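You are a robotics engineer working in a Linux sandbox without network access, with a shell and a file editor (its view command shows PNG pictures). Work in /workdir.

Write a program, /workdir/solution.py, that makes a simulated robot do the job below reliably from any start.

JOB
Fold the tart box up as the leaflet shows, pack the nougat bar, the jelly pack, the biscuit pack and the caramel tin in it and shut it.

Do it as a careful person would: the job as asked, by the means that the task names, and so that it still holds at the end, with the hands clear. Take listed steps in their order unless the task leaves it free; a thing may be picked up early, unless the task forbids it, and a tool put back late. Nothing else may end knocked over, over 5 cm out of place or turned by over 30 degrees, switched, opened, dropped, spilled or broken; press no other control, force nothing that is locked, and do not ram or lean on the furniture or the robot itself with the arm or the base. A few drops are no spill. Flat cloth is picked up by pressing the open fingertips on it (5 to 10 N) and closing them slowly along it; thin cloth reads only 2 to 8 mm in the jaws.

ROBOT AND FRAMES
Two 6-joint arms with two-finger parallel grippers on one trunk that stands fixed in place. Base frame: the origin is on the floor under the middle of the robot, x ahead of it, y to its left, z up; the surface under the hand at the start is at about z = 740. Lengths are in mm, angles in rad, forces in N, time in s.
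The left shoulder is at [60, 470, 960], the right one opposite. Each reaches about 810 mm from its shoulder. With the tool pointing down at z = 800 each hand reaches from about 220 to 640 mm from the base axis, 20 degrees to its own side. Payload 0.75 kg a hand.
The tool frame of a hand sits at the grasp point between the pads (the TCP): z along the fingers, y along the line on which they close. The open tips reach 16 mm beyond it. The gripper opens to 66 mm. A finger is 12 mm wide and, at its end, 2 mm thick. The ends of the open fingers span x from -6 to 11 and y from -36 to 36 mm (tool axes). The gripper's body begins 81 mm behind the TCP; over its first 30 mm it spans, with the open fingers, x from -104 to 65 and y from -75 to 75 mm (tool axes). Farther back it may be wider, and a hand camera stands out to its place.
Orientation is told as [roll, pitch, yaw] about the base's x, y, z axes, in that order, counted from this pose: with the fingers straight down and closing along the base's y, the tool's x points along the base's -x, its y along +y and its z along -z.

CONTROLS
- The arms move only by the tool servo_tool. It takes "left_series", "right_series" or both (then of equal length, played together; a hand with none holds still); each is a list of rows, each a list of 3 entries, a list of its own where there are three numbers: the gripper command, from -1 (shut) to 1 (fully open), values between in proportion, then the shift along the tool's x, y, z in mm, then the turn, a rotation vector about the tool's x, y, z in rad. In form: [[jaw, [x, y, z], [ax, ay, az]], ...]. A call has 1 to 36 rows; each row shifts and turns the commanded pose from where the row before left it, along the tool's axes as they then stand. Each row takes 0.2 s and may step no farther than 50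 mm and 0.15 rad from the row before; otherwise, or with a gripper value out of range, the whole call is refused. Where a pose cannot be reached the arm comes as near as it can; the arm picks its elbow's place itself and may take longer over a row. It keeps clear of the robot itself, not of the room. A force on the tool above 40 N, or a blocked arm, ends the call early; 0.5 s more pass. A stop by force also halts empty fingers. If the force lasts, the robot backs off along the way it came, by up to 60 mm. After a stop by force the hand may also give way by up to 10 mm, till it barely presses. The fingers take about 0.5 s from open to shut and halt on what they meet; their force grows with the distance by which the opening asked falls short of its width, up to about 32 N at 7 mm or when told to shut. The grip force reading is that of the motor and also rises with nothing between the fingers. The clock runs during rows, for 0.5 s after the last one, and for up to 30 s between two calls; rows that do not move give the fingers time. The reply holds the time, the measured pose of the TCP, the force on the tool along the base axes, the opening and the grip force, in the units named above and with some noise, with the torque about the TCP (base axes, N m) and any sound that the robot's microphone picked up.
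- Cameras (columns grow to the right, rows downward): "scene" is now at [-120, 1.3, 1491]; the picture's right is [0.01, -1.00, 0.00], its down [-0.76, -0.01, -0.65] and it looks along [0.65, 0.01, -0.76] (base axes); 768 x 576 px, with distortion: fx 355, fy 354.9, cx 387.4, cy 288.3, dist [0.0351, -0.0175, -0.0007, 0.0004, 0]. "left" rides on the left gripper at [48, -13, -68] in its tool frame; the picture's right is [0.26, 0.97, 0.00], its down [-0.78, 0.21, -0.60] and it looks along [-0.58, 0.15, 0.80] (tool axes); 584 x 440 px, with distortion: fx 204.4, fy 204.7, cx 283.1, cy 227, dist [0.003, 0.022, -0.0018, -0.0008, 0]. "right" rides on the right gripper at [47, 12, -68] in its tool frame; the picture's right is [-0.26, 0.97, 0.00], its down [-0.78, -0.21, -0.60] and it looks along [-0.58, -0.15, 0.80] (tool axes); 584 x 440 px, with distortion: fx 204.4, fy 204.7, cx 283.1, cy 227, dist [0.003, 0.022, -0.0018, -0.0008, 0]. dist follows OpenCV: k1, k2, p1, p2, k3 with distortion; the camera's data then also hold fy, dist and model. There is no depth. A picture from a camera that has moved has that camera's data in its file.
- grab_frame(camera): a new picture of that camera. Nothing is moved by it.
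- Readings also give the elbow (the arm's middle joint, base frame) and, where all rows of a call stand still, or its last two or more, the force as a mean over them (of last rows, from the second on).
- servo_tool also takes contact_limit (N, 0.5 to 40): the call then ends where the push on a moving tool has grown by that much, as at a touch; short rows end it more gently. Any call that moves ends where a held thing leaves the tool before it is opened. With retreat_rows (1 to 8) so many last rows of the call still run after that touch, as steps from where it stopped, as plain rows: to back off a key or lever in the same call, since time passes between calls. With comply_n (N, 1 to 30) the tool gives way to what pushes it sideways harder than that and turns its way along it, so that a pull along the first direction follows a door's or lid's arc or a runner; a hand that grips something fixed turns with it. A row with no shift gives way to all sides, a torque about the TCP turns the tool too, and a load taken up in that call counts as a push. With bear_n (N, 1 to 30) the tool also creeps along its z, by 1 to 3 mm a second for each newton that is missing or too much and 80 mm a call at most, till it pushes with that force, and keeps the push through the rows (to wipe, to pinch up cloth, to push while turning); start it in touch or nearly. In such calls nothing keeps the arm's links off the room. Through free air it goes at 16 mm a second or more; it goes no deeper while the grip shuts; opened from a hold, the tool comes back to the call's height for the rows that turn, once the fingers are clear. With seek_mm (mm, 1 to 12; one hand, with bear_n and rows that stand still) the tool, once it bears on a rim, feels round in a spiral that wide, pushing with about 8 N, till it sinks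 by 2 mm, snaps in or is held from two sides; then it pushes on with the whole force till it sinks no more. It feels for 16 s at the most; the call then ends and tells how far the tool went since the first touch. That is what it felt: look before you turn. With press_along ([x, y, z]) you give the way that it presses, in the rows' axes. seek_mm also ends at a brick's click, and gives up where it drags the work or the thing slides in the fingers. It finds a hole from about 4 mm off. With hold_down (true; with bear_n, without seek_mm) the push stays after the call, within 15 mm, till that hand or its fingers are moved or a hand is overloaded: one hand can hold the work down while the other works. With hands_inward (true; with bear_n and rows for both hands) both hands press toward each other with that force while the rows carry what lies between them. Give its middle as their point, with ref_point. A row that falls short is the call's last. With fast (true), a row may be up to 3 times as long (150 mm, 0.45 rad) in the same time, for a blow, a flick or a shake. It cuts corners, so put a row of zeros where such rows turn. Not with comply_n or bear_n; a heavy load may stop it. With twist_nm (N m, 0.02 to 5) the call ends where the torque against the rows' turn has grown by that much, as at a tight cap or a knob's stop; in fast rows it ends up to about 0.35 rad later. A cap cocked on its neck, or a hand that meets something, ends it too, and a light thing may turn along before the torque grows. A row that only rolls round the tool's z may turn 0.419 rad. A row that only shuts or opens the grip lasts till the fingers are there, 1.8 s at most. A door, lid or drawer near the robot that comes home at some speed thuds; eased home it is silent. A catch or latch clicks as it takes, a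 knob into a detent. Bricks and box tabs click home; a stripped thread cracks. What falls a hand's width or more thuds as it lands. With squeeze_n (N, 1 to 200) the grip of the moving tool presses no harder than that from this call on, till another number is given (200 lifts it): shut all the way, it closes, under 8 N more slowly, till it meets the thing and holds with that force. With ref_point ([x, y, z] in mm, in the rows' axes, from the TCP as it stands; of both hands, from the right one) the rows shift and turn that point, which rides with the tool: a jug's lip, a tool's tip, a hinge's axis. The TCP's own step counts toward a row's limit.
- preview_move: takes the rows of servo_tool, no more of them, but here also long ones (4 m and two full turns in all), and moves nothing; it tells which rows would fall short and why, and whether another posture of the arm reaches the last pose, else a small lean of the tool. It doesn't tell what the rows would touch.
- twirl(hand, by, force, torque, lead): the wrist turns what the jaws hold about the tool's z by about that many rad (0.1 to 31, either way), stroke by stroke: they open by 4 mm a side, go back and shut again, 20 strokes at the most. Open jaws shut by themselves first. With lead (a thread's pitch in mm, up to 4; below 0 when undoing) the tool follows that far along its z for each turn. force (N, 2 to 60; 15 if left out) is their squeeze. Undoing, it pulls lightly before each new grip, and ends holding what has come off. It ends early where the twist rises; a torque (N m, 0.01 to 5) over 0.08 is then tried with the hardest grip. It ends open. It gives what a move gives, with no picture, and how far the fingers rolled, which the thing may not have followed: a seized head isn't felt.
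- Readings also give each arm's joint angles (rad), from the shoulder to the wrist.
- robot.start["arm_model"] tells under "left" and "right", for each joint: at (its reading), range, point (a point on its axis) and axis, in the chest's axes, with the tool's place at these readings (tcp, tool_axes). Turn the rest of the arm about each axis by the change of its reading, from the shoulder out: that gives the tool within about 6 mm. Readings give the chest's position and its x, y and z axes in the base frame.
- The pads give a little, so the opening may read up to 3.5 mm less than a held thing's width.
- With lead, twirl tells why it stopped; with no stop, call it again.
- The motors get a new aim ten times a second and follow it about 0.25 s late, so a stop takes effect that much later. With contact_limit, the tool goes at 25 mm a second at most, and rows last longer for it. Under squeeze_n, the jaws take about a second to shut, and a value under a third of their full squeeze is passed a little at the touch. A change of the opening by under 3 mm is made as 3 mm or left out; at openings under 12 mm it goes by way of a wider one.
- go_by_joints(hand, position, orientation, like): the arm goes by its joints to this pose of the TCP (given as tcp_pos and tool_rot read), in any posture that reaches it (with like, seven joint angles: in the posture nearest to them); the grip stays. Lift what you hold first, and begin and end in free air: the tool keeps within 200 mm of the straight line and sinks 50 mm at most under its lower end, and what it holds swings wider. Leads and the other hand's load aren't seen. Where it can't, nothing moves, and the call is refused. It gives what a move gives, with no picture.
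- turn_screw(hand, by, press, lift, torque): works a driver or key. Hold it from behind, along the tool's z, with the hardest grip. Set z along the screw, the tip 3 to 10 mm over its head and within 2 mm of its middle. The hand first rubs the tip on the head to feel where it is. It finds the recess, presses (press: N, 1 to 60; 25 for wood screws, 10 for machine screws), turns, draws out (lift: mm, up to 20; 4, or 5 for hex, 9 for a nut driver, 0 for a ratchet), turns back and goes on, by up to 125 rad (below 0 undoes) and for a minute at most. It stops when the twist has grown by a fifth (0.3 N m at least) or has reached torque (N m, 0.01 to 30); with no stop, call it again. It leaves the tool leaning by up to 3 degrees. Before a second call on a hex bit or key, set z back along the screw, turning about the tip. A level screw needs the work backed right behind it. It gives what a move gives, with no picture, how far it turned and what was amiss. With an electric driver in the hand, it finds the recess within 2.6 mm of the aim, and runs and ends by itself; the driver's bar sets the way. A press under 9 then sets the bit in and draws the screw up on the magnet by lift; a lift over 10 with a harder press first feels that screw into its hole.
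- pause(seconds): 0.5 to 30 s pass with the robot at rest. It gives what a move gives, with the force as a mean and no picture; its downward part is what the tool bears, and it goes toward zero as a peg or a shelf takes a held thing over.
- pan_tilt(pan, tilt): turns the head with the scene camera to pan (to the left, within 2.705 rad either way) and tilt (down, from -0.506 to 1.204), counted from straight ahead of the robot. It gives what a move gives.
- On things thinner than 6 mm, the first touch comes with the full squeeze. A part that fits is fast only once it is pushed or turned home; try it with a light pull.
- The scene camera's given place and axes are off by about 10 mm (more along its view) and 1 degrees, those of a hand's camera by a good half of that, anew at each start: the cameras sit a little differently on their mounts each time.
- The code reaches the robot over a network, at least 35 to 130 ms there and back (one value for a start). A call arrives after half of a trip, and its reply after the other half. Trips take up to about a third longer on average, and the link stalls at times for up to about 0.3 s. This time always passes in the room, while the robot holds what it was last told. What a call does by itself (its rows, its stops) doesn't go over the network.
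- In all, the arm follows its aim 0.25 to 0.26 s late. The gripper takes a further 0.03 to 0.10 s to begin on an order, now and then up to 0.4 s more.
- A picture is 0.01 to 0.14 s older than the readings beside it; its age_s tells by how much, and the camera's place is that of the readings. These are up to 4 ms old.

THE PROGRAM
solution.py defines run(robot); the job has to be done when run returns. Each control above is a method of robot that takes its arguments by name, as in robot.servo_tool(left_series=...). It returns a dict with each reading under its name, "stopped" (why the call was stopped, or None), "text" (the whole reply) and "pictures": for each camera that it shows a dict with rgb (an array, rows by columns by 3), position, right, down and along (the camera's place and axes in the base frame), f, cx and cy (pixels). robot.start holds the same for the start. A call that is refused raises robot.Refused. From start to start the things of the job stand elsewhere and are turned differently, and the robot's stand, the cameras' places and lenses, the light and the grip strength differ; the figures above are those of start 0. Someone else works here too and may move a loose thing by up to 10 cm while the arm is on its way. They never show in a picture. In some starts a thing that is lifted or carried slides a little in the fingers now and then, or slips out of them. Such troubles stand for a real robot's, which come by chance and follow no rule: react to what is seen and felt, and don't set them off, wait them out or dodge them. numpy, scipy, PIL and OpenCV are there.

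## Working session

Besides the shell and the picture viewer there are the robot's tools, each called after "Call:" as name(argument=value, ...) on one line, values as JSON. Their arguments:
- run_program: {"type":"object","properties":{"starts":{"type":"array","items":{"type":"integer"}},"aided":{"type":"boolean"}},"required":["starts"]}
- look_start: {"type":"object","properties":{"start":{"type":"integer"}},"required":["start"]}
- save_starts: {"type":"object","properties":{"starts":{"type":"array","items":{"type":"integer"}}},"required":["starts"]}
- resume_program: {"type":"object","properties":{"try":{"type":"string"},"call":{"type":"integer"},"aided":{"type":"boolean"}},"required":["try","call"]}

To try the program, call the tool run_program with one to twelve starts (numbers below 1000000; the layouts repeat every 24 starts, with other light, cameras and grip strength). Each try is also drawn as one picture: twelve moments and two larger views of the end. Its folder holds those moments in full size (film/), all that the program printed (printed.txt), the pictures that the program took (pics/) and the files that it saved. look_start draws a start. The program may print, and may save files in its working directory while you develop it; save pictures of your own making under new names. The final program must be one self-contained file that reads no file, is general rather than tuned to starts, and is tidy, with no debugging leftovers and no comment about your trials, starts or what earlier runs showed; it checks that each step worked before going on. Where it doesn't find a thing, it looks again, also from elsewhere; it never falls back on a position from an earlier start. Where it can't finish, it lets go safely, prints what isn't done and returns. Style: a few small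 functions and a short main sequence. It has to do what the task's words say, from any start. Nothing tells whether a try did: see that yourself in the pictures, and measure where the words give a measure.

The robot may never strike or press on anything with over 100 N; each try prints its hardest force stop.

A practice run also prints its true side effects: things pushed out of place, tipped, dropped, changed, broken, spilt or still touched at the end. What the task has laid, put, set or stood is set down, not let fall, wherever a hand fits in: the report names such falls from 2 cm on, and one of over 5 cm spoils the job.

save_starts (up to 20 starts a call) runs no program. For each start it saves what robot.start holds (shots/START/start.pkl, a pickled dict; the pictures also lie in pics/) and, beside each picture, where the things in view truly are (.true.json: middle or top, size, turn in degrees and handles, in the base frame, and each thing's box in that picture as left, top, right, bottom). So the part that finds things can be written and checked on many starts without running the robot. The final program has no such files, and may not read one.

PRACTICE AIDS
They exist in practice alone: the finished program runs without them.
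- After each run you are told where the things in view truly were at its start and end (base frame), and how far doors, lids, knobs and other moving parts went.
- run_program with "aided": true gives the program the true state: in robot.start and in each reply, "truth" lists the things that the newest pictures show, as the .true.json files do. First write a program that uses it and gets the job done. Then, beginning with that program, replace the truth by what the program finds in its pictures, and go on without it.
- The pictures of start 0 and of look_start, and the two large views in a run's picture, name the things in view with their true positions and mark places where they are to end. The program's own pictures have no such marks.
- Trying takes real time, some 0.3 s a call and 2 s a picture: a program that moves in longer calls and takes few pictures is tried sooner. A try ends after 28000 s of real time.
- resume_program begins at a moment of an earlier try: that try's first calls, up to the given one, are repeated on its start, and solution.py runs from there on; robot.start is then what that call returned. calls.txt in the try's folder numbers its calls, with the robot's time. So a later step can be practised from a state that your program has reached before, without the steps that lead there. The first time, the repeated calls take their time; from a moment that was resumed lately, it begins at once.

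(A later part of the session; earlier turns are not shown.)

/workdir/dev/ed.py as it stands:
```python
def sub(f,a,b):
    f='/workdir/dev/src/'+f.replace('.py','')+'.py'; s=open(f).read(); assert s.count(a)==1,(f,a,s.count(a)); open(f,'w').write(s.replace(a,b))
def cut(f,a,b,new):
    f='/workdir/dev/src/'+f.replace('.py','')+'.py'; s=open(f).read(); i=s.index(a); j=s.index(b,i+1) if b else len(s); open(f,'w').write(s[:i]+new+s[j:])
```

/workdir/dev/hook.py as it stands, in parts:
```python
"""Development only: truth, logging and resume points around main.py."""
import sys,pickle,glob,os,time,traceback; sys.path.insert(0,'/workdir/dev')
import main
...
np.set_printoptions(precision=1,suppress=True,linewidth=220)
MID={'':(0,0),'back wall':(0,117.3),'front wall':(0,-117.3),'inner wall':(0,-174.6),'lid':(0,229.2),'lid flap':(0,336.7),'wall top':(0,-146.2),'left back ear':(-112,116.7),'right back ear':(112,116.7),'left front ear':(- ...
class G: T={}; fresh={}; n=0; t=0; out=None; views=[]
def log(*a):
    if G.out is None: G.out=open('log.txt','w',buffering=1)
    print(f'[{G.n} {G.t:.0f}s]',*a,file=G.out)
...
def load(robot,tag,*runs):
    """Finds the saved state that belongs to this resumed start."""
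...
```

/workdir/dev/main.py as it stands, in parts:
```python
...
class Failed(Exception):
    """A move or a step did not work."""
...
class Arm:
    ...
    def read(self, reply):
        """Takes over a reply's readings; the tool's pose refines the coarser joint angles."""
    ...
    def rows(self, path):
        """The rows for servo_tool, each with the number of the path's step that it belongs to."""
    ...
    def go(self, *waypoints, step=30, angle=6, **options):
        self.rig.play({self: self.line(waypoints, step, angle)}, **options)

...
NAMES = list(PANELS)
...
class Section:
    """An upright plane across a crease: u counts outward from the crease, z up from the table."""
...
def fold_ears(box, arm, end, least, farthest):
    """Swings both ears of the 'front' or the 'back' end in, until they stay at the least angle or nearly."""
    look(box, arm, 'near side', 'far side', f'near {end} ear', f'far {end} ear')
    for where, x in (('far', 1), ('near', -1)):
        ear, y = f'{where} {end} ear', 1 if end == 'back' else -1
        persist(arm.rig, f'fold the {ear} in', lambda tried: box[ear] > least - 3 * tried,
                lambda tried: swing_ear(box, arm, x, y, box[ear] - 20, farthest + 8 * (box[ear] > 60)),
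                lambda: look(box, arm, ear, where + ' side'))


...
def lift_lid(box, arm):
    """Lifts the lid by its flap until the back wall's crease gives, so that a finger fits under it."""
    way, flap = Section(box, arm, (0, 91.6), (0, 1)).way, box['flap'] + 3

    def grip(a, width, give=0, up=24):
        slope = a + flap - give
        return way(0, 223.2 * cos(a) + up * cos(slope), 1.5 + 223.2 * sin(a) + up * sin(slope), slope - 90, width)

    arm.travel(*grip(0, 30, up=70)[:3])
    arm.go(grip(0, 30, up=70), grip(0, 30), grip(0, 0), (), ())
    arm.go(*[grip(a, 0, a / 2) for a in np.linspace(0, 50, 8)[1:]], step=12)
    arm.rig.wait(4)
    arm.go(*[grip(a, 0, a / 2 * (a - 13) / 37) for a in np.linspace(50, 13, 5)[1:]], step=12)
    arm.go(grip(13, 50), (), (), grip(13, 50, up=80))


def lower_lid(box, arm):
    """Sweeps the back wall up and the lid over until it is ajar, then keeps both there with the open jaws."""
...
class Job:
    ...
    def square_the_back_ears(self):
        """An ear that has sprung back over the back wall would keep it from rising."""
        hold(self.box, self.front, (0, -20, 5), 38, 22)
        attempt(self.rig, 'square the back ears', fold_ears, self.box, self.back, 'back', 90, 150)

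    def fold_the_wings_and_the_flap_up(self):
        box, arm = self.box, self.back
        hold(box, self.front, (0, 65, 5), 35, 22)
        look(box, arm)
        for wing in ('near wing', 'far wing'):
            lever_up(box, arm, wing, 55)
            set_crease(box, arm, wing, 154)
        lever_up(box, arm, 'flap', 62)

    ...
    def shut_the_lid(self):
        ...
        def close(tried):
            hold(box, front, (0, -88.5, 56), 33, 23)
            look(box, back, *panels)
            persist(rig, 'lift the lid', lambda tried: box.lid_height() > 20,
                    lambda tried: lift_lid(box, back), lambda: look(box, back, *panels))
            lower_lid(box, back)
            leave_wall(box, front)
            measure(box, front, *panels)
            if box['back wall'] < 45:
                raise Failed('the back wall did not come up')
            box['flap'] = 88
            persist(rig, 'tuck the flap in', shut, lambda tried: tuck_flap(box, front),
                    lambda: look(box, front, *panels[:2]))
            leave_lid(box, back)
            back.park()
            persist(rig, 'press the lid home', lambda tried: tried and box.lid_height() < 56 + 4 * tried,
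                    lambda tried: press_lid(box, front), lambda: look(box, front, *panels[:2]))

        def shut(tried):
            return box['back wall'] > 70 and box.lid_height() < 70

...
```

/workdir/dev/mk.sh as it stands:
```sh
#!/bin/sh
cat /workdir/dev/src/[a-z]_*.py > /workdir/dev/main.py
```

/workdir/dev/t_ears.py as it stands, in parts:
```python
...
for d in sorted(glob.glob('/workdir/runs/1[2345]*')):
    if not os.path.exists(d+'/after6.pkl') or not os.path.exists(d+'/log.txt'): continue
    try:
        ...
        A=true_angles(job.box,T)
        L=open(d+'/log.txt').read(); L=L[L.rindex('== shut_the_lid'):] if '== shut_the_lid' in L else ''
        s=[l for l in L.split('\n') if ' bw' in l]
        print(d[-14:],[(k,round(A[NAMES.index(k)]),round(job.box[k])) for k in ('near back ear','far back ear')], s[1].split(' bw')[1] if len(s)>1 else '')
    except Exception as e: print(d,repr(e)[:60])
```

View /workdir/view/a.png

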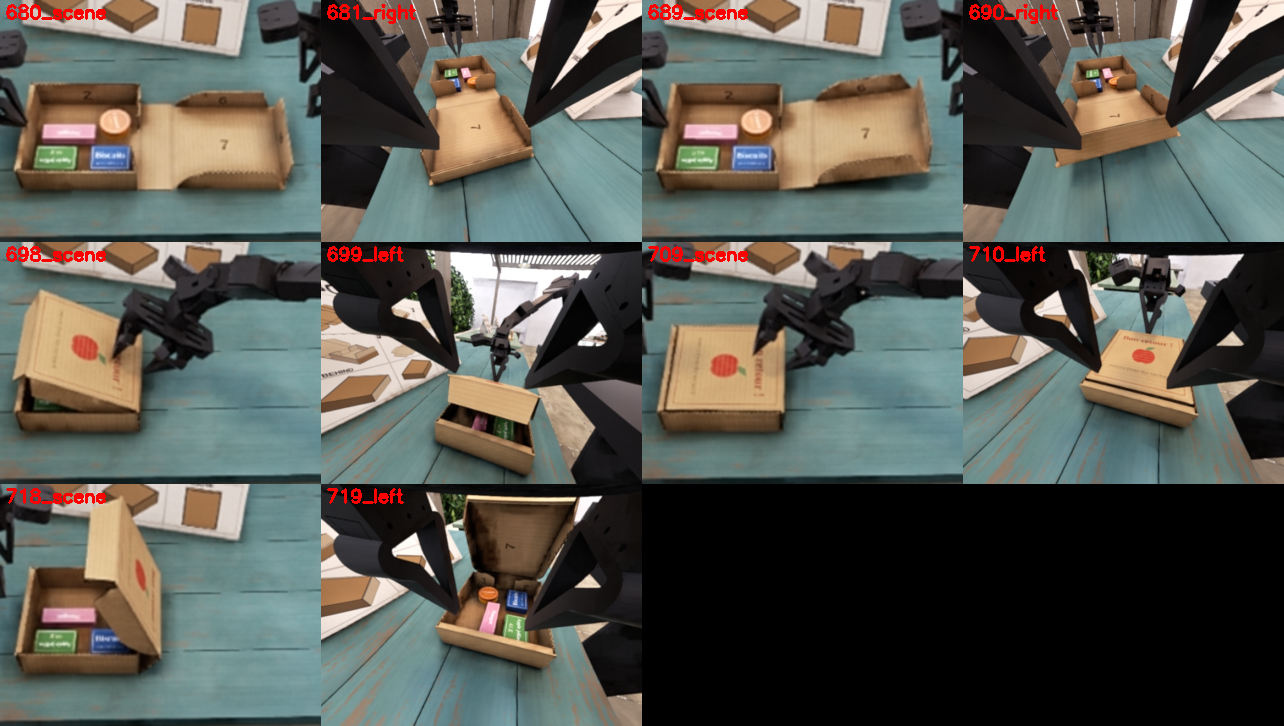

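```bash
cd /workdir; cat > dev/t_shut.py <<'E'
import sys; sys.path.insert(0,'/workdir/dev')
from hook import *
K=('back wall','lid','flap','near wing','far wing','near side','far side','near back ear','far back ear','inner wall')
print(K)
for d in sorted(glob.glob('/workdir/runs/1[345]*')):
    if not os.path.exists(d+'/log.txt'): continue
    L=open(d+'/log.txt').read()
    if 'tuck z' not in L or '== shut_the_lid' not in L: continue
    import re
    ns=[int(m) for m in re.findall(r'\[(\d+) \d+s\] see',L[L.index('== shut_the_lid'):])]
    t=int(re.search(r'\[(\d+) \d+s\] tuck z',L)[1])
    out=[]
    for n in [max(k for k in ns if k<t)]+[k for k in ns if k>t][:2]:
        r=pickle.load(open(f'{d}/look{n:03d}.pkl','rb'))
        out.append(' '.join('%.0f%s'%(r['angles'][NAMES.index(k)],'' if r['fresh'][NAMES.index(k)] else '~') for k in (K if not out else K[:5])))
    print(d[14:],' | '.join(out))
E
python3 dev/t_shut.py; ls runs/152_start218/film; sed -n '655,668p' runs/152_start218/calls.txt | cut -c1-150
```

```text
('back wall', 'lid', 'flap', 'near wing', 'far wing', 'near side', 'far side', 'near back ear', 'far back ear', 'inner wall')
132_start102 37 75 95 90 96 90 91 87 90 84~ | 38 45 79~ 73 96 | 38 45 79 73 96~
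139_start100 90 59 79 91 97 89 91 90 92 89~ | 87 91 89 91~ 97 | 87~ 94 86 90 97
139_start101 90 66 75 92 95 90 91 91 93 85~ | 88 92 87 92 95 | 88~ 94 86 92 95
139_start102 90 67 74 91 94 89 89 90 93 98~ | 88 92 87 91~ 94 | 88~ 94 85 91 94
139_start97 90 61 83 93 95 89 90 90 94 98~ | 88 90 89 93~ 95 | 87~ 92 88 93 94
139_start98 90 62 77 92 96 89 89 91 92 89~ | 88 92 88 92 95 | 88~ 94 86 92 95
139_start99 88 70 83 93 94 89 89 90 93 99~ | 88 92 88 93 93 | 88~ 94 86 93 93
141_start100 89 64 74 91 93 89 89 90 90 99~ | 88 93 87 91 93 | 88~ 94 85 91 93
141_start102 90 62 80 92 90 89 91 90 93 91~ | 88 92 88 92~ 90 | 88~ 94 86 92 90
141_start110 90 63 81 92 90 89 89 90 96 98~ | 87 91 88 92 90 | 87~ 93 87 92 90
141_start112 90 63 75 91 94 91 92 91 93 61 | 86 81 62 91 94 | 87 83 50 91 94
141_start113 90 58 76 91 98 90 90 90 94 86~ | 88 93 86 91 97 | 88 94 85 91 97
141_start98 90 66 80 91 96 89 90 90 94 99~ | 88 91 88 91 96 | 88~ 94 86 91 96
141_start99 90 64 77 90 93 90 90 90 93 87~ | 88 93 87 90 93 | 88~ 94 85 90 93
145_start100 90 66 78 91 90 89 89 90 90 93~ | 88 92 88 90 89 | 88~ 94 86 90 89
145_start110 90 63 79 91 89 89 90 91 93 99~ | 88 92 88 90 89 | 88~ 94 86 90 89
145_start127 90 62 79 93 97 89 89 90 90 98~ | 88 92 88 93~ 96 | 88~ 94 86 93 96
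145_start132 90 63 72 91 94 90 91 90 92 87~ | 88 93 86 91 94~ | 88~ 94 85 91 94
145_start141 90 61 72 90 92 89 89 91 94 91~ | 88 92 88 90 92~ | 88~ 93 86 90 91
145_start142 88 67 62 92 94 90 90 90 91 87~ | 88 94 85 92~ 94 | 88~ 94 85 92 94
150_start218 1 16 73~ 92 95 89 89 89 78 98 | 1 16~ 73~ 92~ 95~ | 1 16~ 73~ 92~ 95~
152_start218 91 60 81 93 95 89 89 99 93 98~ | 88 91 88 92 94 | 53~ 56~ 83 92 94
00_0s.png
01_101s.png
02_329s.png
03_715s.png
04_876s.png
05_1032s.png
06_1171s.png
07_1211s.png
08_1336s.png
09_1440s.png
10_1541s.png
11_1602s.png
655 1292.5 s servo_tool
656 1292.5 s grab_frame
657 1292.7 s grab_frame
658 1296.9 s servo_tool
659 1300.3 s servo_tool
660 1301.3 s servo_tool
661 1303.1 s servo_tool
662 1333.8 s pause
663 1335.4 s servo_tool
664 1336.4 s servo_tool
665 1336.4 s grab_frame
666 1336.5 s grab_frame
667 1340.1 s servo_tool
668 1341.8 s servo_tool
```

```bash
cd /workdir; ls -l --time-style=full-iso runs/152_start218/{solution.py,look423.pkl,look657.pkl,look750.pkl,film.png} runs/151_start218/{solution.py,log.txt,film.png} | awk '{print $7,$9}'; CROP=0,0,768 python3 - <<'E'
import cv2,numpy as np
a=cv2.imread('/workdir/runs/152_start218/pics/710_left.png'); b=cv2.imread('/workdir/runs/152_start218/pics/719_left.png')
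import glob,re
fs=sorted(glob.glob('/workdir/runs/145_start110/pics/*_left.png')+glob.glob('/workdir/runs/145_start110/pics/*_right.png'),key=lambda f:int(f.split('/')[-1].split('_')[0]))[-2:]
ims=[cv2.resize(cv2.rotate(i,cv2.ROTATE_180)[100:380,160:440],(560,560),interpolation=cv2.INTER_CUBIC) for i in (a,b,cv2.imread(fs[0]))]
cv2.imwrite('/workdir/view/a.png',np.hstack(ims))
E
```

```text
00:00:00.000000000 runs/151_start218/film.png
03:35:39.817202447 runs/151_start218/log.txt
03:06:04.209654184 runs/151_start218/solution.py
00:00:00.000000000 runs/152_start218/film.png
04:21:18.019738651 runs/152_start218/look423.pkl
04:37:01.025930101 runs/152_start218/look657.pkl
04:43:25.890104827 runs/152_start218/look750.pkl
04:03:06.916498493 runs/152_start218/solution.py
```

View /workdir/view/a.png

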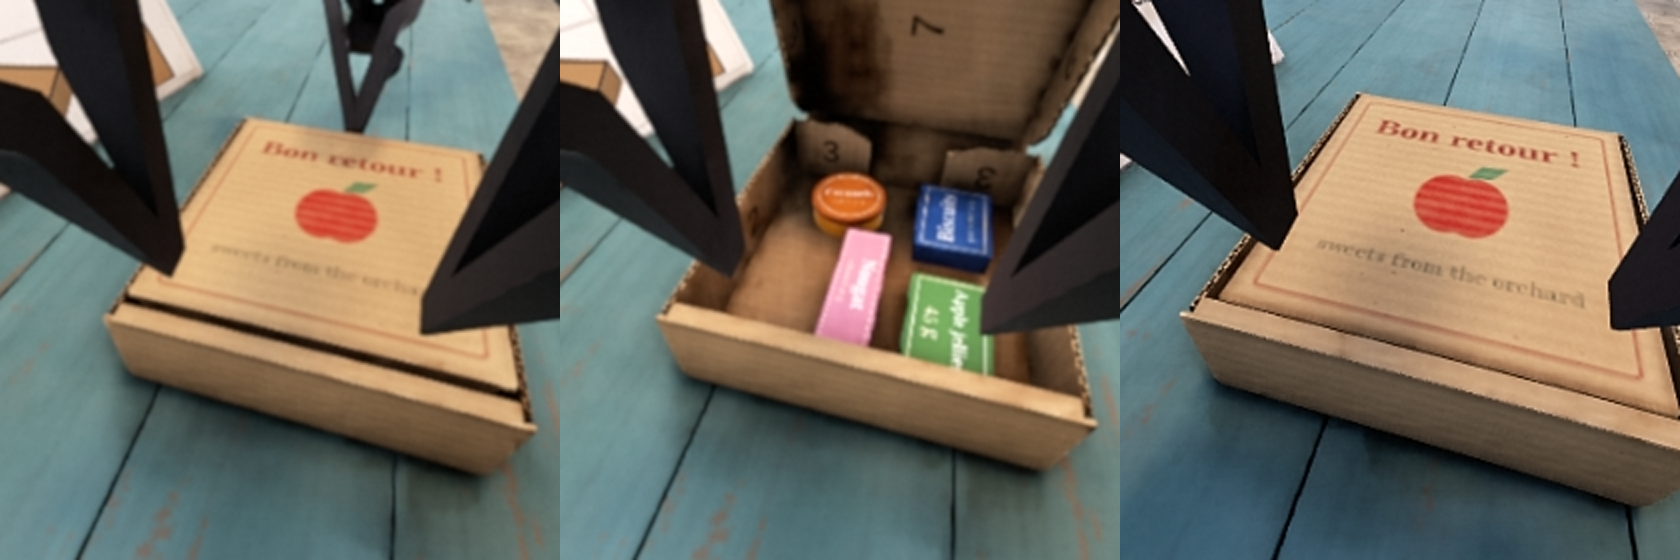

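```bash
cd /workdir; cat > /tmp/p2.py <<'E'
import sys; sys.path.insert(0,'/workdir/dev')
from ed import *
sub('g_moves','''    """Lifts the lid by its flap until the back wall's crease gives, so that a finger fits under it."""
    way, flap = Section(box, arm, (0, 91.6), (0, 1)).way, box['flap'] + 3

    def grip(a, width, give=0, up=24):
        slope = a + flap - give
''','''    """Lifts the lid by its flap until the back wall's crease gives, so that a finger fits under it. The flap is
    eased back meanwhile, so that it will spring against the front wall and keep the lid shut."""
    way, flap = Section(box, arm, (0, 91.6), (0, 1)).way, box['flap'] + 3

    def grip(a, width, eased=0, up=24):
        slope = a + flap - eased * max(flap - 36, 20)
''')
sub('g_moves',"grip(a, 0, a / 2) for a in","grip(a, 0, a / 50) for a in")
sub('g_moves',"grip(a, 0, a / 2 * (a - 13) / 37) for a in","grip(a, 0, np.interp(a, (13, 50), (.15, 1))) for a in")
sub('g_moves',"arm.go(grip(13, 50), (), (), grip(13, 50, up=80))","arm.go(grip(13, 50, .15), (), (), grip(13, 50, .15, 80))")
sub('z_main',"self.back, 'back', 90, 150)","self.back, 'back', 90, 147)")
sub('z_main','''            lower_lid(box, back)
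''','''            if box['lid'] > 45 and box['back wall'] < 70:
                raise Failed("the lid's wings would jam on the back ears")
            lower_lid(box, back)
''')
E
python3 /tmp/p2.py && sh dev/mk.sh && sed -n '/^def lift_lid/,/^def lower_lid/p' dev/main.py; cp dev/main.py dev/versions/v5.py; cp dev/main.py solution.py; python3 -c "import solution"; python3 -m pyflakes solution.py 2>&1 | head; awk 'length>125' solution.py | head
python3 - <<'E'
import sys; sys.path.insert(0,'/workdir/dev')
from hook import *
# kinematic dry check of lift_lid from saved states
for f in sorted(glob.glob('/workdir/runs/14[15]_*/after6.pkl')+glob.glob('/workdir/runs/139_*/after6.pkl')):
    rig,(job,),T,n=pickle.load(open(f,'rb'))
    rig.play=lambda paths,**o:[a.rows(p) for a,p in paths.items()]
    rig.wait=lambda t:None
    for fl in (55,70,88):
        job.box['flap']=fl
        try: main.lift_lid(job.box,job.back); r='ok'
        except Failed as e: r=str(e)
        print(r,end=' ')
print()
E
```

```text
def lift_lid(box, arm):
    """Lifts the lid by its flap until the back wall's crease gives, so that a finger fits under it. The flap is
    eased back meanwhile, so that it will spring against the front wall and keep the lid shut."""
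    way, flap = Section(box, arm, (0, 91.6), (0, 1)).way, box['flap'] + 3

    def grip(a, width, eased=0, up=24):
        slope = a + flap - eased * max(flap - 36, 20)
        return way(0, 223.2 * cos(a) + up * cos(slope), 1.5 + 223.2 * sin(a) + up * sin(slope), slope - 90, width)

    arm.travel(*grip(0, 30, up=70)[:3])
    arm.go(grip(0, 30, up=70), grip(0, 30), grip(0, 0), (), ())
    arm.go(*[grip(a, 0, a / 50) for a in np.linspace(0, 50, 8)[1:]], step=12)
    arm.rig.wait(4)
    arm.go(*[grip(a, 0, np.interp(a, (13, 50), (.15, 1))) for a in np.linspace(50, 13, 5)[1:]], step=12)
    arm.go(grip(13, 50, .15), (), (), grip(13, 50, .15, 80))


def lower_lid(box, arm):
python3.13: No module named pyflakes
            persist(rig, 'lay the blank square', square, lambda tried: drag_blank(box, self.front, self.back, work_place(box)),
ok ok ok ok ok ok ok ok ok ok ok ok ok ok ok ok ok ok ok ok ok ok ok ok ok ok ok ok ok ok ok ok ok ok ok ok ok ok ok ok ok ok ok ok ok ok ok ok ok ok ok ok ok ok ok ok ok 
```

Call:
run_program(starts=[218,220,223,224,227,228,230,232,234,236,237,238], aided=false)

```text
start 218: the program ran to its end; ended at 1368 s after 668 calls; force stops 1, the hardest at 43 N; side effects: none; picture: runs/153_start218/film.png
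truly, at the start (base frame, mm): tart box middle [452.0, 146.0, 741.0], turned 163.0 degrees; nougat bar middle [346.0, 442.0, 749.0], turned -114.0 degrees; tart box inside top [451.0, 144.0, 743.0], turned 163.0 degrees; jelly pack middle [517.0, 403.0, 749.0], turned 106.0 degrees; biscuit pack middle [440.0, -291.0, 749.0], turned -106.0 degrees; caramel tin middle [543.0, -436.0, 749.0], turned 107.0 degrees; tart box right front ear middle [378.0, 291.0, 741.0], turned to -0.0 degrees (shut 90.0, open 0.0); tart box lid middle [386.0, -74.0, 741.0], turned to 0.0 degrees (shut 90.0, open 0.0); tart box right lid wing middle [287.0, -47.0, 741.0], turned to 0.0 degrees (shut 90.0, open 0.0); tart box lid flap middle [355.0, -176.0, 741.0], turned to 0.0 degrees (shut 90.0, open 0.0); tart box right side middle [344.0, 178.0, 741.0], turned to 0.0 degrees (shut 90.0, open 0.0); tart box front wall middle [485.0, 258.0, 741.0], turned to -0.0 degrees (shut 90.0, open 0.0); tart box wall top middle [494.0, 286.0, 741.0], turned to -0.0 degrees (shut 90.0, open 0.0); tart box left lid wing middle [482.0, -106.0, 741.0], turned to 0.0 degrees (shut 90.0, open 0.0); tart box inner wall middle [502.0, 313.0, 741.0], turned to 0.0 degrees (shut 90.0, open 0.0); tart box back wall middle [418.0, 34.0, 741.0], turned to -0.0 degrees (shut 90.0, open 0.0)
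truly, at the end (base frame, mm): tart box wall top middle [412.0, 166.0, 793.0], turned to 81.7 degrees (shut 90.0, open 0.0); tart box front wall middle [412.0, 170.0, 767.0], turned to 89.5 degrees (shut 90.0, open 0.0); tart box inner wall middle [411.0, 163.0, 768.0], turned to 97.4 degrees (shut 90.0, open 0.0); tart box lid flap middle [411.0, 158.0, 766.0], turned to 85.8 degrees (shut 90.0, open 0.0)
truly, parts that move: tart box right front ear turns from 90 (shut) to 0 (open) degrees: -0 at the start, -37.8 to 147.7 on the way, 89.6 at the end; tart box lid turns from 90 (shut) to 0 (open) degrees: 0 at the start, -1.3 to 94 on the way, 94 at the end; tart box right lid wing turns from 90 (shut) to 0 (open) degrees: 0 at the start, 0 to 153.8 on the way, 91.3 at the end; tart box lid flap turns from 90 (shut) to 0 (open) degrees: 0 at the start, 0 to 147.8 on the way, 85.8 at the end; tart box right side turns from 90 (shut) to 0 (open) degrees: 0 at the start, 0 to 149.1 on the way, 89.6 at the end; tart box front wall turns from 90 (shut) to 0 (open) degrees: -0 at the start, -0 to 90.5 on the way, 89.5 at the end; tart box wall top turns from 90 (shut) to 0 (open) degrees: -0 at the start, -0 to 97.8 on the way, 81.7 at the end; tart box left lid wing turns from 90 (shut) to 0 (open) degrees: 0 at the start, 0 to 157.1 on the way, 92.9 at the end
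While trying to raise the near side: stopped in row 3 (left hand): the force on the tool passed its limit at 43 N (the readings are from after the stop); the commanded pose is now the measured one.
The box is folded, packed and shut.

start 220: the program ran to its end; ended at 1221 s after 578 calls; force stops 0; side effects: none; picture: runs/153_start220/film.png
truly, at the start (base frame, mm): tart box middle [409.0, -28.0, 741.0], turned 17.0 degrees; nougat bar middle [403.0, 474.0, 749.0], turned 122.0 degrees; tart box inside top [408.0, -26.0, 743.0], turned 17.0 degrees; jelly pack middle [504.0, 400.0, 749.0], turned -31.0 degrees; biscuit pack middle [449.0, -349.0, 749.0], turned 43.0 degrees; caramel tin middle [296.0, -332.0, 749.0], turned -113.0 degrees; tart box left side middle [301.0, -61.0, 741.0], turned to 0.0 degrees (shut 90.0, open 0.0); tart box left front ear middle [336.0, -173.0, 741.0], turned to -0.0 degrees (shut 90.0, open 0.0); tart box front wall middle [443.0, -140.0, 741.0], turned to -0.0 degrees (shut 90.0, open 0.0); tart box wall top middle [452.0, -167.0, 741.0], turned to -0.0 degrees (shut 90.0, open 0.0); tart box inner wall middle [460.0, -194.0, 741.0], turned to 0.0 degrees (shut 90.0, open 0.0); tart box lid middle [341.0, 191.0, 741.0], turned to 0.0 degrees (shut 90.0, open 0.0); tart box left back ear middle [267.0, 51.0, 741.0], turned to 0.0 degrees (shut 90.0, open 0.0); tart box left lid wing middle [243.0, 165.0, 741.0], turned to 0.0 degrees (shut 90.0, open 0.0); tart box back wall middle [374.0, 84.0, 741.0], turned to -0.0 degrees (shut 90.0, open 0.0); tart box right side middle [516.0, 6.0, 741.0], turned to 0.0 degrees (shut 90.0, open 0.0)
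truly, at the end (base frame, mm): tart box middle [405.0, -87.0, 741.0], turned 1.0 degrees; nougat bar middle [420.0, -45.0, 752.0], turned 90.0 degrees; tart box inside top [405.0, -85.0, 743.0], turned 1.0 degrees; jelly pack middle [366.0, -40.0, 752.0], turned -90.0 degrees; biscuit pack middle [366.0, -128.0, 752.0], turned 91.0 degrees; caramel tin middle [441.0, -131.0, 752.0], turned -54.0 degrees; tart box left front ear middle [349.0, -176.0, 767.0], turned to 89.6 degrees (shut 90.0, open 0.0); tart box wall top middle [406.0, -175.0, 792.0], turned to 94.0 degrees (shut 90.0, open 0.0); tart box front wall middle [406.0, -179.0, 767.0], turned to 89.5 degrees (shut 90.0, open 0.0); tart box inner wall middle [406.0, -172.0, 767.0], turned to 85.2 degrees (shut 90.0, open 0.0); tart box lid flap middle [406.0, -167.0, 765.0], turned to 85.3 degrees (shut 90.0, open 0.0)
truly, parts that move: tart box left side turns from 90 (shut) to 0 (open) degrees: 0 at the start, 0 to 147.8 on the way, 89.8 at the end; tart box left front ear turns from 90 (shut) to 0 (open) degrees: -0 at the start, -32.4 to 148 on the way, 89.6 at the end; tart box front wall turns from 90 (shut) to 0 (open) degrees: -0 at the start, -0.1 to 90.5 on the way, 89.5 at the end; tart box wall top turns from 90 (shut) to 0 (open) degrees: -0 at the start, -0 to 97.6 on the way, 94 at the end; tart box inner wall turns from 90 (shut) to 0 (open) degrees: 0 at the start, 0 to 110.7 on the way, 85.2 at the end; tart box lid turns from 90 (shut) to 0 (open) degrees: 0 at the start, -1.1 to 94.5 on the way, 94.5 at the end; tart box left back ear turns from 90 (shut) to 0 (open) degrees: 0 at the start, -32.4 to 153.6 on the way, 89.5 at the end; tart box left lid wing turns from 90 (shut) to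 0 (open) degrees: 0 at the start, 0 to 154.9 on the way, 92 at the end
The box is folded, packed and shut.

start 223: the program ran to its end; ended at 1223 s after 598 calls; force stops 0; side effects: none; picture: runs/153_start223/film.png
truly, at the start (base frame, mm): tart box middle [447.0, -69.0, 741.0], turned 164.0 degrees; nougat bar middle [514.0, 347.0, 749.0], turned -58.0 degrees; tart box inside top [446.0, -70.0, 743.0], turned 164.0 degrees; jelly pack middle [620.0, 321.0, 749.0], turned -109.0 degrees; biscuit pack middle [566.0, -494.0, 749.0], turned -79.0 degrees; caramel tin middle [367.0, -515.0, 749.0], turned 131.0 degrees; tart box lid middle [383.0, -289.0, 741.0], turned to 0.0 degrees (shut 90.0, open 0.0); tart box left lid wing middle [480.0, -321.0, 741.0], turned to 0.0 degrees (shut 90.0, open 0.0); tart box back wall middle [414.0, -181.0, 741.0], turned to -0.0 degrees (shut 90.0, open 0.0); tart box left back ear middle [522.0, -212.0, 741.0], turned to 0.0 degrees (shut 90.0, open 0.0); tart box right front ear middle [372.0, 76.0, 741.0], turned to -0.0 degrees (shut 90.0, open 0.0); tart box right side middle [339.0, -37.0, 741.0], turned to -0.0 degrees (shut 90.0, open 0.0); tart box right lid wing middle [284.0, -263.0, 741.0], turned to 0.0 degrees (shut 90.0, open 0.0); tart box lid flap middle [352.0, -392.0, 741.0], turned to 0.0 degrees (shut 90.0, open 0.0); tart box right back ear middle [307.0, -149.0, 741.0], turned to 0.0 degrees (shut 90.0, open 0.0); tart box left side middle [555.0, -100.0, 741.0], turned to 0.0 degrees (shut 90.0, open 0.0)
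truly, at the end (base frame, mm): tart box wall top middle [407.0, 164.0, 793.0], turned to 80.6 degrees (shut 90.0, open 0.0); tart box front wall middle [407.0, 168.0, 767.0], turned to 89.5 degrees (shut 90.0, open 0.0); tart box inner wall middle [407.0, 160.0, 768.0], turned to 98.5 degrees (shut 90.0, open 0.0); tart box lid flap middle [407.0, 156.0, 765.0], turned to 85.4 degrees (shut 90.0, open 0.0)
truly, parts that move: tart box lid turns from 90 (shut) to 0 (open) degrees: 0 at the start, -1 to 94.4 on the way, 94.4 at the end; tart box left lid wing turns from 90 (shut) to 0 (open) degrees: 0 at the start, 0 to 163.5 on the way, 96.5 at the end; tart box back wall turns from 90 (shut) to 0 (open) degrees: -0 at the start, -0 to 90.5 on the way, 87.5 at the end; tart box left back ear turns from 90 (shut) to 0 (open) degrees: 0 at the start, -76.7 to 157.9 on the way, 89.8 at the end; tart box right front ear turns from 90 (shut) to 0 (open) degrees: -0 at the start, -43.9 to 147.2 on the way, 89.6 at the end; tart box right side turns from 90 (shut) to 0 (open) degrees: -0 at the start, -0 to 150.6 on the way, 89.6 at the end; tart box right lid wing turns from 90 (shut) to 0 (open) degrees: 0 at the start, 0 to 155.5 on the way, 91.9 at the end; tart box lid flap turns from 90 (shut) to 0 (open) degrees: 0 at the start, 0 to 149.9 on the way, 85.4 at the end
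The box is folded, packed and shut.

start 224: the program ran to its end; ended at 1590 s after 775 calls; force stops 2, the hardest at 40 N; side effects: none; picture: runs/153_start224/film.png
truly, at the start (base frame, mm): tart box middle [411.0, -15.0, 741.0], turned 179.0 degrees; nougat bar middle [474.0, 265.0, 749.0], turned 162.0 degrees; tart box inside top [411.0, -17.0, 743.0], turned 179.0 degrees; jelly pack middle [404.0, 405.0, 749.0], turned -178.0 degrees; biscuit pack middle [661.0, -417.0, 749.0], turned 159.0 degrees; caramel tin middle [392.0, -438.0, 749.0], turned 29.0 degrees; tart box back wall middle [410.0, -132.0, 741.0], turned to -0.0 degrees (shut 90.0, open 0.0); tart box lid middle [408.0, -244.0, 741.0], turned to 0.0 degrees (shut 90.0, open 0.0); tart box right lid wing middle [306.0, -247.0, 741.0], turned to 0.0 degrees (shut 90.0, open 0.0); tart box right back ear middle [298.0, -131.0, 741.0], turned to 0.0 degrees (shut 90.0, open 0.0); tart box left lid wing middle [510.0, -249.0, 741.0], turned to 0.0 degrees (shut 90.0, open 0.0); tart box left back ear middle [522.0, -133.0, 741.0], turned to 0.0 degrees (shut 90.0, open 0.0); tart box lid flap middle [407.0, -352.0, 741.0], turned to 0.0 degrees (shut 90.0, open 0.0); tart box right side middle [299.0, -14.0, 741.0], turned to 0.0 degrees (shut 90.0, open 0.0); tart box left side middle [523.0, -16.0, 741.0], turned to 0.0 degrees (shut 90.0, open 0.0); tart box right front ear middle [300.0, 104.0, 741.0], turned to -0.0 degrees (shut 90.0, open 0.0)
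truly, at the end (base frame, mm): tart box middle [428.0, 25.0, 741.0], turned 168.0 degrees; nougat bar middle [447.0, 53.0, 752.0], turned 79.0 degrees; tart box inside top [428.0, 23.0, 743.0], turned 168.0 degrees; jelly pack middle [394.0, 71.0, 752.0], turned 79.0 degrees; biscuit pack middle [379.0, -12.0, 752.0], turned -101.0 degrees; caramel tin middle [453.0, -32.0, 752.0], turned 102.0 degrees
truly, parts that move: tart box back wall turns from 90 (shut) to 0 (open) degrees: -0 at the start, -0.2 to 90.6 on the way, 52.3 at the end; tart box lid turns from 90 (shut) to 0 (open) degrees: 0 at the start, -5.3 to 87.4 on the way, 53.8 at the end; tart box right lid wing turns from 90 (shut) to 0 (open) degrees: 0 at the start, -4.1 to 159.2 on the way, 93.9 at the end; tart box right back ear turns from 90 (shut) to 0 (open) degrees: 0 at the start, -43.3 to 161 on the way, 88.9 at the end; tart box left lid wing turns from 90 (shut) to 0 (open) degrees: 0 at the start, 0 to 157 on the way, 92.4 at the end; tart box left back ear turns from 90 (shut) to 0 (open) degrees: 0 at the start, -75.3 to 157.7 on the way, 89.1 at the end; tart box lid flap turns from 90 (shut) to 0 (open) degrees: 0 at the start, 0 to 144.6 on the way, 57.5 at the end; tart box right side turns from 90 (shut) to 0 (open) degrees: 0 at the start, 0 to 150.4 on the way, 89.1 at the end
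While trying to roll the front wall over: stopped in row 6 (right hand): the force on the tool passed its limit at 40 N (the readings are from after the stop); the commanded pose is now the measured one.
While trying to raise the flap: stopped in row 1 (right hand): the force on the tool passed its limit at 40 N (the readings are from after the stop); the commanded pose is now the measured one.
While trying to shut the lid: 3 tries to tuck the flap in were not enough.
While trying to shut the lid: the lid's wings would jam on the back ears.
While trying to shut the lid: 2 tries to shut the lid were not enough.
While trying to shut the lid: the lid's wings would jam on the back ears.
While trying to shut the lid: the lid's wings would jam on the back ears.
While trying to shut the lid: 2 tries to shut the lid were not enough.
Stopped. Not done: shut the lid

start 227: the program ran to its end; ended at 1361 s after 641 calls; force stops 0; side effects: none; picture: runs/153_start227/film.png
truly, at the start (base frame, mm): tart box middle [364.0, 1.0, 741.0], turned -150.0 degrees; nougat bar middle [649.0, 242.0, 749.0], turned -46.0 degrees; tart box inside top [365.0, -1.0, 743.0], turned -150.0 degrees; jelly pack middle [344.0, 315.0, 749.0], turned 61.0 degrees; biscuit pack middle [291.0, -323.0, 749.0], turned 0.0 degrees; caramel tin middle [387.0, -412.0, 749.0], turned -37.0 degrees; tart box right back ear middle [325.0, -156.0, 741.0], turned to 0.0 degrees (shut 90.0, open 0.0); tart box right side middle [266.0, -55.0, 741.0], turned to 0.0 degrees (shut 90.0, open 0.0); tart box back wall middle [422.0, -101.0, 741.0], turned to -0.0 degrees (shut 90.0, open 0.0); tart box right lid wing middle [391.0, -252.0, 741.0], turned to 0.0 degrees (shut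 90.0, open 0.0); tart box front wall middle [306.0, 103.0, 741.0], turned to -0.0 degrees (shut 90.0, open 0.0); tart box wall top middle [291.0, 128.0, 741.0], turned to -0.0 degrees (shut 90.0, open 0.0); tart box right front ear middle [208.0, 47.0, 741.0], turned to -0.0 degrees (shut 90.0, open 0.0); tart box inner wall middle [277.0, 152.0, 741.0], turned to 0.0 degrees (shut 90.0, open 0.0); tart box lid middle [478.0, -198.0, 741.0], turned to 0.0 degrees (shut 90.0, open 0.0); tart box left front ear middle [403.0, 158.0, 741.0], turned to -0.0 degrees (shut 90.0, open 0.0)
truly, at the end (base frame, mm): tart box wall top middle [402.0, 173.0, 793.0], turned to 81.8 degrees (shut 90.0, open 0.0); tart box front wall middle [402.0, 177.0, 767.0], turned to 89.5 degrees (shut 90.0, open 0.0); tart box inner wall middle [402.0, 170.0, 768.0], turned to 97.3 degrees (shut 90.0, open 0.0); tart box lid flap middle [403.0, 165.0, 767.0], turned to 86.2 degrees (shut 90.0, open 0.0)
truly, parts that move: tart box right back ear turns from 90 (shut) to 0 (open) degrees: 0 at the start, -45.1 to 170.1 on the way, 90.1 at the end; tart box right side turns from 90 (shut) to 0 (open) degrees: 0 at the start, 0 to 150.9 on the way, 89.6 at the end; tart box back wall turns from 90 (shut) to 0 (open) degrees: -0 at the start, -0.3 to 90.7 on the way, 87.5 at the end; tart box right lid wing turns from 90 (shut) to 0 (open) degrees: 0 at the start, 0 to 153.5 on the way, 90.9 at the end; tart box front wall turns from 90 (shut) to 0 (open) degrees: -0 at the start, -0.1 to 90.5 on the way, 89.5 at the end; tart box wall top turns from 90 (shut) to 0 (open) degrees: -0 at the start, -0 to 94.6 on the way, 81.8 at the end; tart box right front ear turns from 90 (shut) to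 0 (open) degrees: -0 at the start, -45.2 to 149.3 on the way, 89.6 at the end; tart box inner wall turns from 90 (shut) to 0 (open) degrees: 0 at the start, 0 to 111.7 on the way, 97.3 at the end
The box is folded, packed and shut.

start 228: the program ran to its end; ended at 1316 s after 635 calls; force stops 0; side effects: none; picture: runs/153_start228/film.png
truly, at the start (base frame, mm): tart box middle [474.0, 25.0, 741.0], turned -168.0 degrees; nougat bar middle [396.0, 262.0, 749.0], turned -151.0 degrees; tart box inside top [474.0, 23.0, 743.0], turned -168.0 degrees; jelly pack middle [547.0, 360.0, 749.0], turned 169.0 degrees; biscuit pack middle [669.0, -408.0, 749.0], turned -169.0 degrees; caramel tin middle [523.0, -454.0, 749.0], turned 134.0 degrees; tart box right lid wing middle [422.0, -224.0, 741.0], turned to 0.0 degrees (shut 90.0, open 0.0); tart box right back ear middle [388.0, -112.0, 741.0], turned to 0.0 degrees (shut 90.0, open 0.0); tart box lid middle [521.0, -199.0, 741.0], turned to 0.0 degrees (shut 90.0, open 0.0); tart box back wall middle [498.0, -90.0, 741.0], turned to -0.0 degrees (shut 90.0, open 0.0); tart box right front ear middle [340.0, 117.0, 741.0], turned to -0.0 degrees (shut 90.0, open 0.0); tart box right side middle [364.0, 2.0, 741.0], turned to 0.0 degrees (shut 90.0, open 0.0); tart box lid flap middle [543.0, -304.0, 741.0], turned to 0.0 degrees (shut 90.0, open 0.0); tart box front wall middle [450.0, 140.0, 741.0], turned to -0.0 degrees (shut 90.0, open 0.0); tart box wall top middle [444.0, 168.0, 741.0], turned to -0.0 degrees (shut 90.0, open 0.0); tart box inner wall middle [438.0, 196.0, 741.0], turned to 0.0 degrees (shut 90.0, open 0.0)
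truly, at the end (base frame, mm): tart box wall top middle [417.0, 171.0, 793.0], turned to 90.3 degrees (shut 90.0, open 0.0); tart box front wall middle [417.0, 174.0, 767.0], turned to 89.4 degrees (shut 90.0, open 0.0); tart box inner wall middle [417.0, 167.0, 767.0], turned to 88.9 degrees (shut 90.0, open 0.0); tart box lid flap middle [417.0, 162.0, 765.0], turned to 85.2 degrees (shut 90.0, open 0.0)
truly, parts that move: tart box right lid wing turns from 90 (shut) to 0 (open) degrees: 0 at the start, 0 to 151.3 on the way, 89.8 at the end; tart box right back ear turns from 90 (shut) to 0 (open) degrees: 0 at the start, -48.4 to 152.9 on the way, 89.6 at the end; tart box lid turns from 90 (shut) to 0 (open) degrees: 0 at the start, -1.1 to 94.5 on the way, 94.5 at the end; tart box back wall turns from 90 (shut) to 0 (open) degrees: -0 at the start, -0 to 90.5 on the way, 87.5 at the end; tart box right front ear turns from 90 (shut) to 0 (open) degrees: -0 at the start, -48.4 to 148.8 on the way, 89.6 at the end; tart box right side turns from 90 (shut) to 0 (open) degrees: 0 at the start, 0 to 151.8 on the way, 89.6 at the end; tart box lid flap turns from 90 (shut) to 0 (open) degrees: 0 at the start, 0 to 139.5 on the way, 85.2 at the end; tart box front wall turns from 90 (shut) to 0 (open) degrees: -0 at the start, -0.1 to 90.5 on the way, 89.4 at the end
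The box is folded, packed and shut.

start 230: the program ran to its end; ended at 1527 s after 714 calls; force stops 2, the hardest at 40 N; side effects: none; picture: runs/153_start230/film.png
truly, at the start (base frame, mm): tart box middle [488.0, 29.0, 741.0], turned 162.0 degrees; nougat bar middle [406.0, 351.0, 749.0], turned 85.0 degrees; tart box inside top [488.0, 28.0, 743.0], turned 162.0 degrees; jelly pack middle [526.0, 427.0, 749.0], turned -123.0 degrees; biscuit pack middle [336.0, -389.0, 749.0], turned 98.0 degrees; caramel tin middle [503.0, -398.0, 749.0], turned 138.0 degrees; tart box right side middle [381.0, 63.0, 741.0], turned to -0.0 degrees (shut 90.0, open 0.0); tart box right front ear middle [417.0, 175.0, 741.0], turned to -0.0 degrees (shut 90.0, open 0.0); tart box right lid wing middle [321.0, -162.0, 741.0], turned to 0.0 degrees (shut 90.0, open 0.0); tart box right back ear middle [346.0, -48.0, 742.0], turned to 0.0 degrees (shut 90.0, open 0.0); tart box lid middle [419.0, -189.0, 741.0], turned to 0.0 degrees (shut 90.0, open 0.0); tart box back wall middle [453.0, -83.0, 741.0], turned to -0.0 degrees (shut 90.0, open 0.0); tart box front wall middle [524.0, 141.0, 741.0], turned to 0.0 degrees (shut 90.0, open 0.0); tart box wall top middle [532.0, 168.0, 741.0], turned to 0.0 degrees (shut 90.0, open 0.0); tart box inner wall middle [541.0, 196.0, 741.0], turned to 0.0 degrees (shut 90.0, open 0.0); tart box lid flap middle [386.0, -292.0, 741.0], turned to 0.0 degrees (shut 90.0, open 0.0)
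truly, at the end (base frame, mm): tart box middle [433.0, 94.0, 741.0], turned 179.0 degrees; nougat bar middle [447.0, 131.0, 752.0], turned 90.0 degrees; tart box inside top [433.0, 93.0, 743.0], turned 179.0 degrees; jelly pack middle [393.0, 129.0, 752.0], turned 90.0 degrees; biscuit pack middle [394.0, 52.0, 752.0], turned 89.0 degrees; caramel tin middle [467.0, 49.0, 752.0], turned -142.0 degrees; tart box wall top middle [434.0, 183.0, 792.0], turned to 93.2 degrees (shut 90.0, open 0.0); tart box front wall middle [434.0, 186.0, 767.0], turned to 89.5 degrees (shut 90.0, open 0.0); tart box inner wall middle [434.0, 179.0, 767.0], turned to 86.0 degrees (shut 90.0, open 0.0)
truly, parts that move: tart box right side turns from 90 (shut) to 0 (open) degrees: -0 at the start, -0 to 147.8 on the way, 89.7 at the end; tart box right front ear turns from 90 (shut) to 0 (open) degrees: -0 at the start, -32.6 to 144.2 on the way, 89.6 at the end; tart box right lid wing turns from 90 (shut) to 0 (open) degrees: 0 at the start, 0 to 152.2 on the way, 90.3 at the end; tart box right back ear turns from 90 (shut) to 0 (open) degrees: 0 at the start, -32.5 to 166.9 on the way, 89.3 at the end; tart box lid turns from 90 (shut) to 0 (open) degrees: 0 at the start, -1 to 66.9 on the way, 66.9 at the end; tart box back wall turns from 90 (shut) to 0 (open) degrees: -0 at the start, -0 to 90.7 on the way, 42.6 at the end; tart box front wall turns from 90 (shut) to 0 (open) degrees: 0 at the start, -0.1 to 90.5 on the way, 89.5 at the end; tart box wall top turns from 90 (shut) to 0 (open) degrees: 0 at the start, 0 to 96.4 on the way, 93.2 at the end
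While trying to make room: stopped in row 2 (left hand): the force on the tool passed its limit at 40 N (the readings are from after the stop); the commanded pose is now the measured one.
While trying to fold the far back ear in: stopped in row 16 (left hand): the force on the tool passed its limit at 40 N (the readings are from after the stop); the commanded pose is now the measured one.
While trying to shut the lid: the right hand cannot reach [436.  80. 839.].
While trying to shut the lid: the right hand cannot reach [435.  82. 839.].
While trying to shut the lid: 2 tries to shut the lid were not enough.
While trying to shut the lid: the right hand cannot reach [435.  81. 839.].
While trying to shut the lid: the right hand cannot reach [433.  80. 839.].
While trying to shut the lid: 2 tries to shut the lid were not enough.
Stopped. Not done: shut the lid

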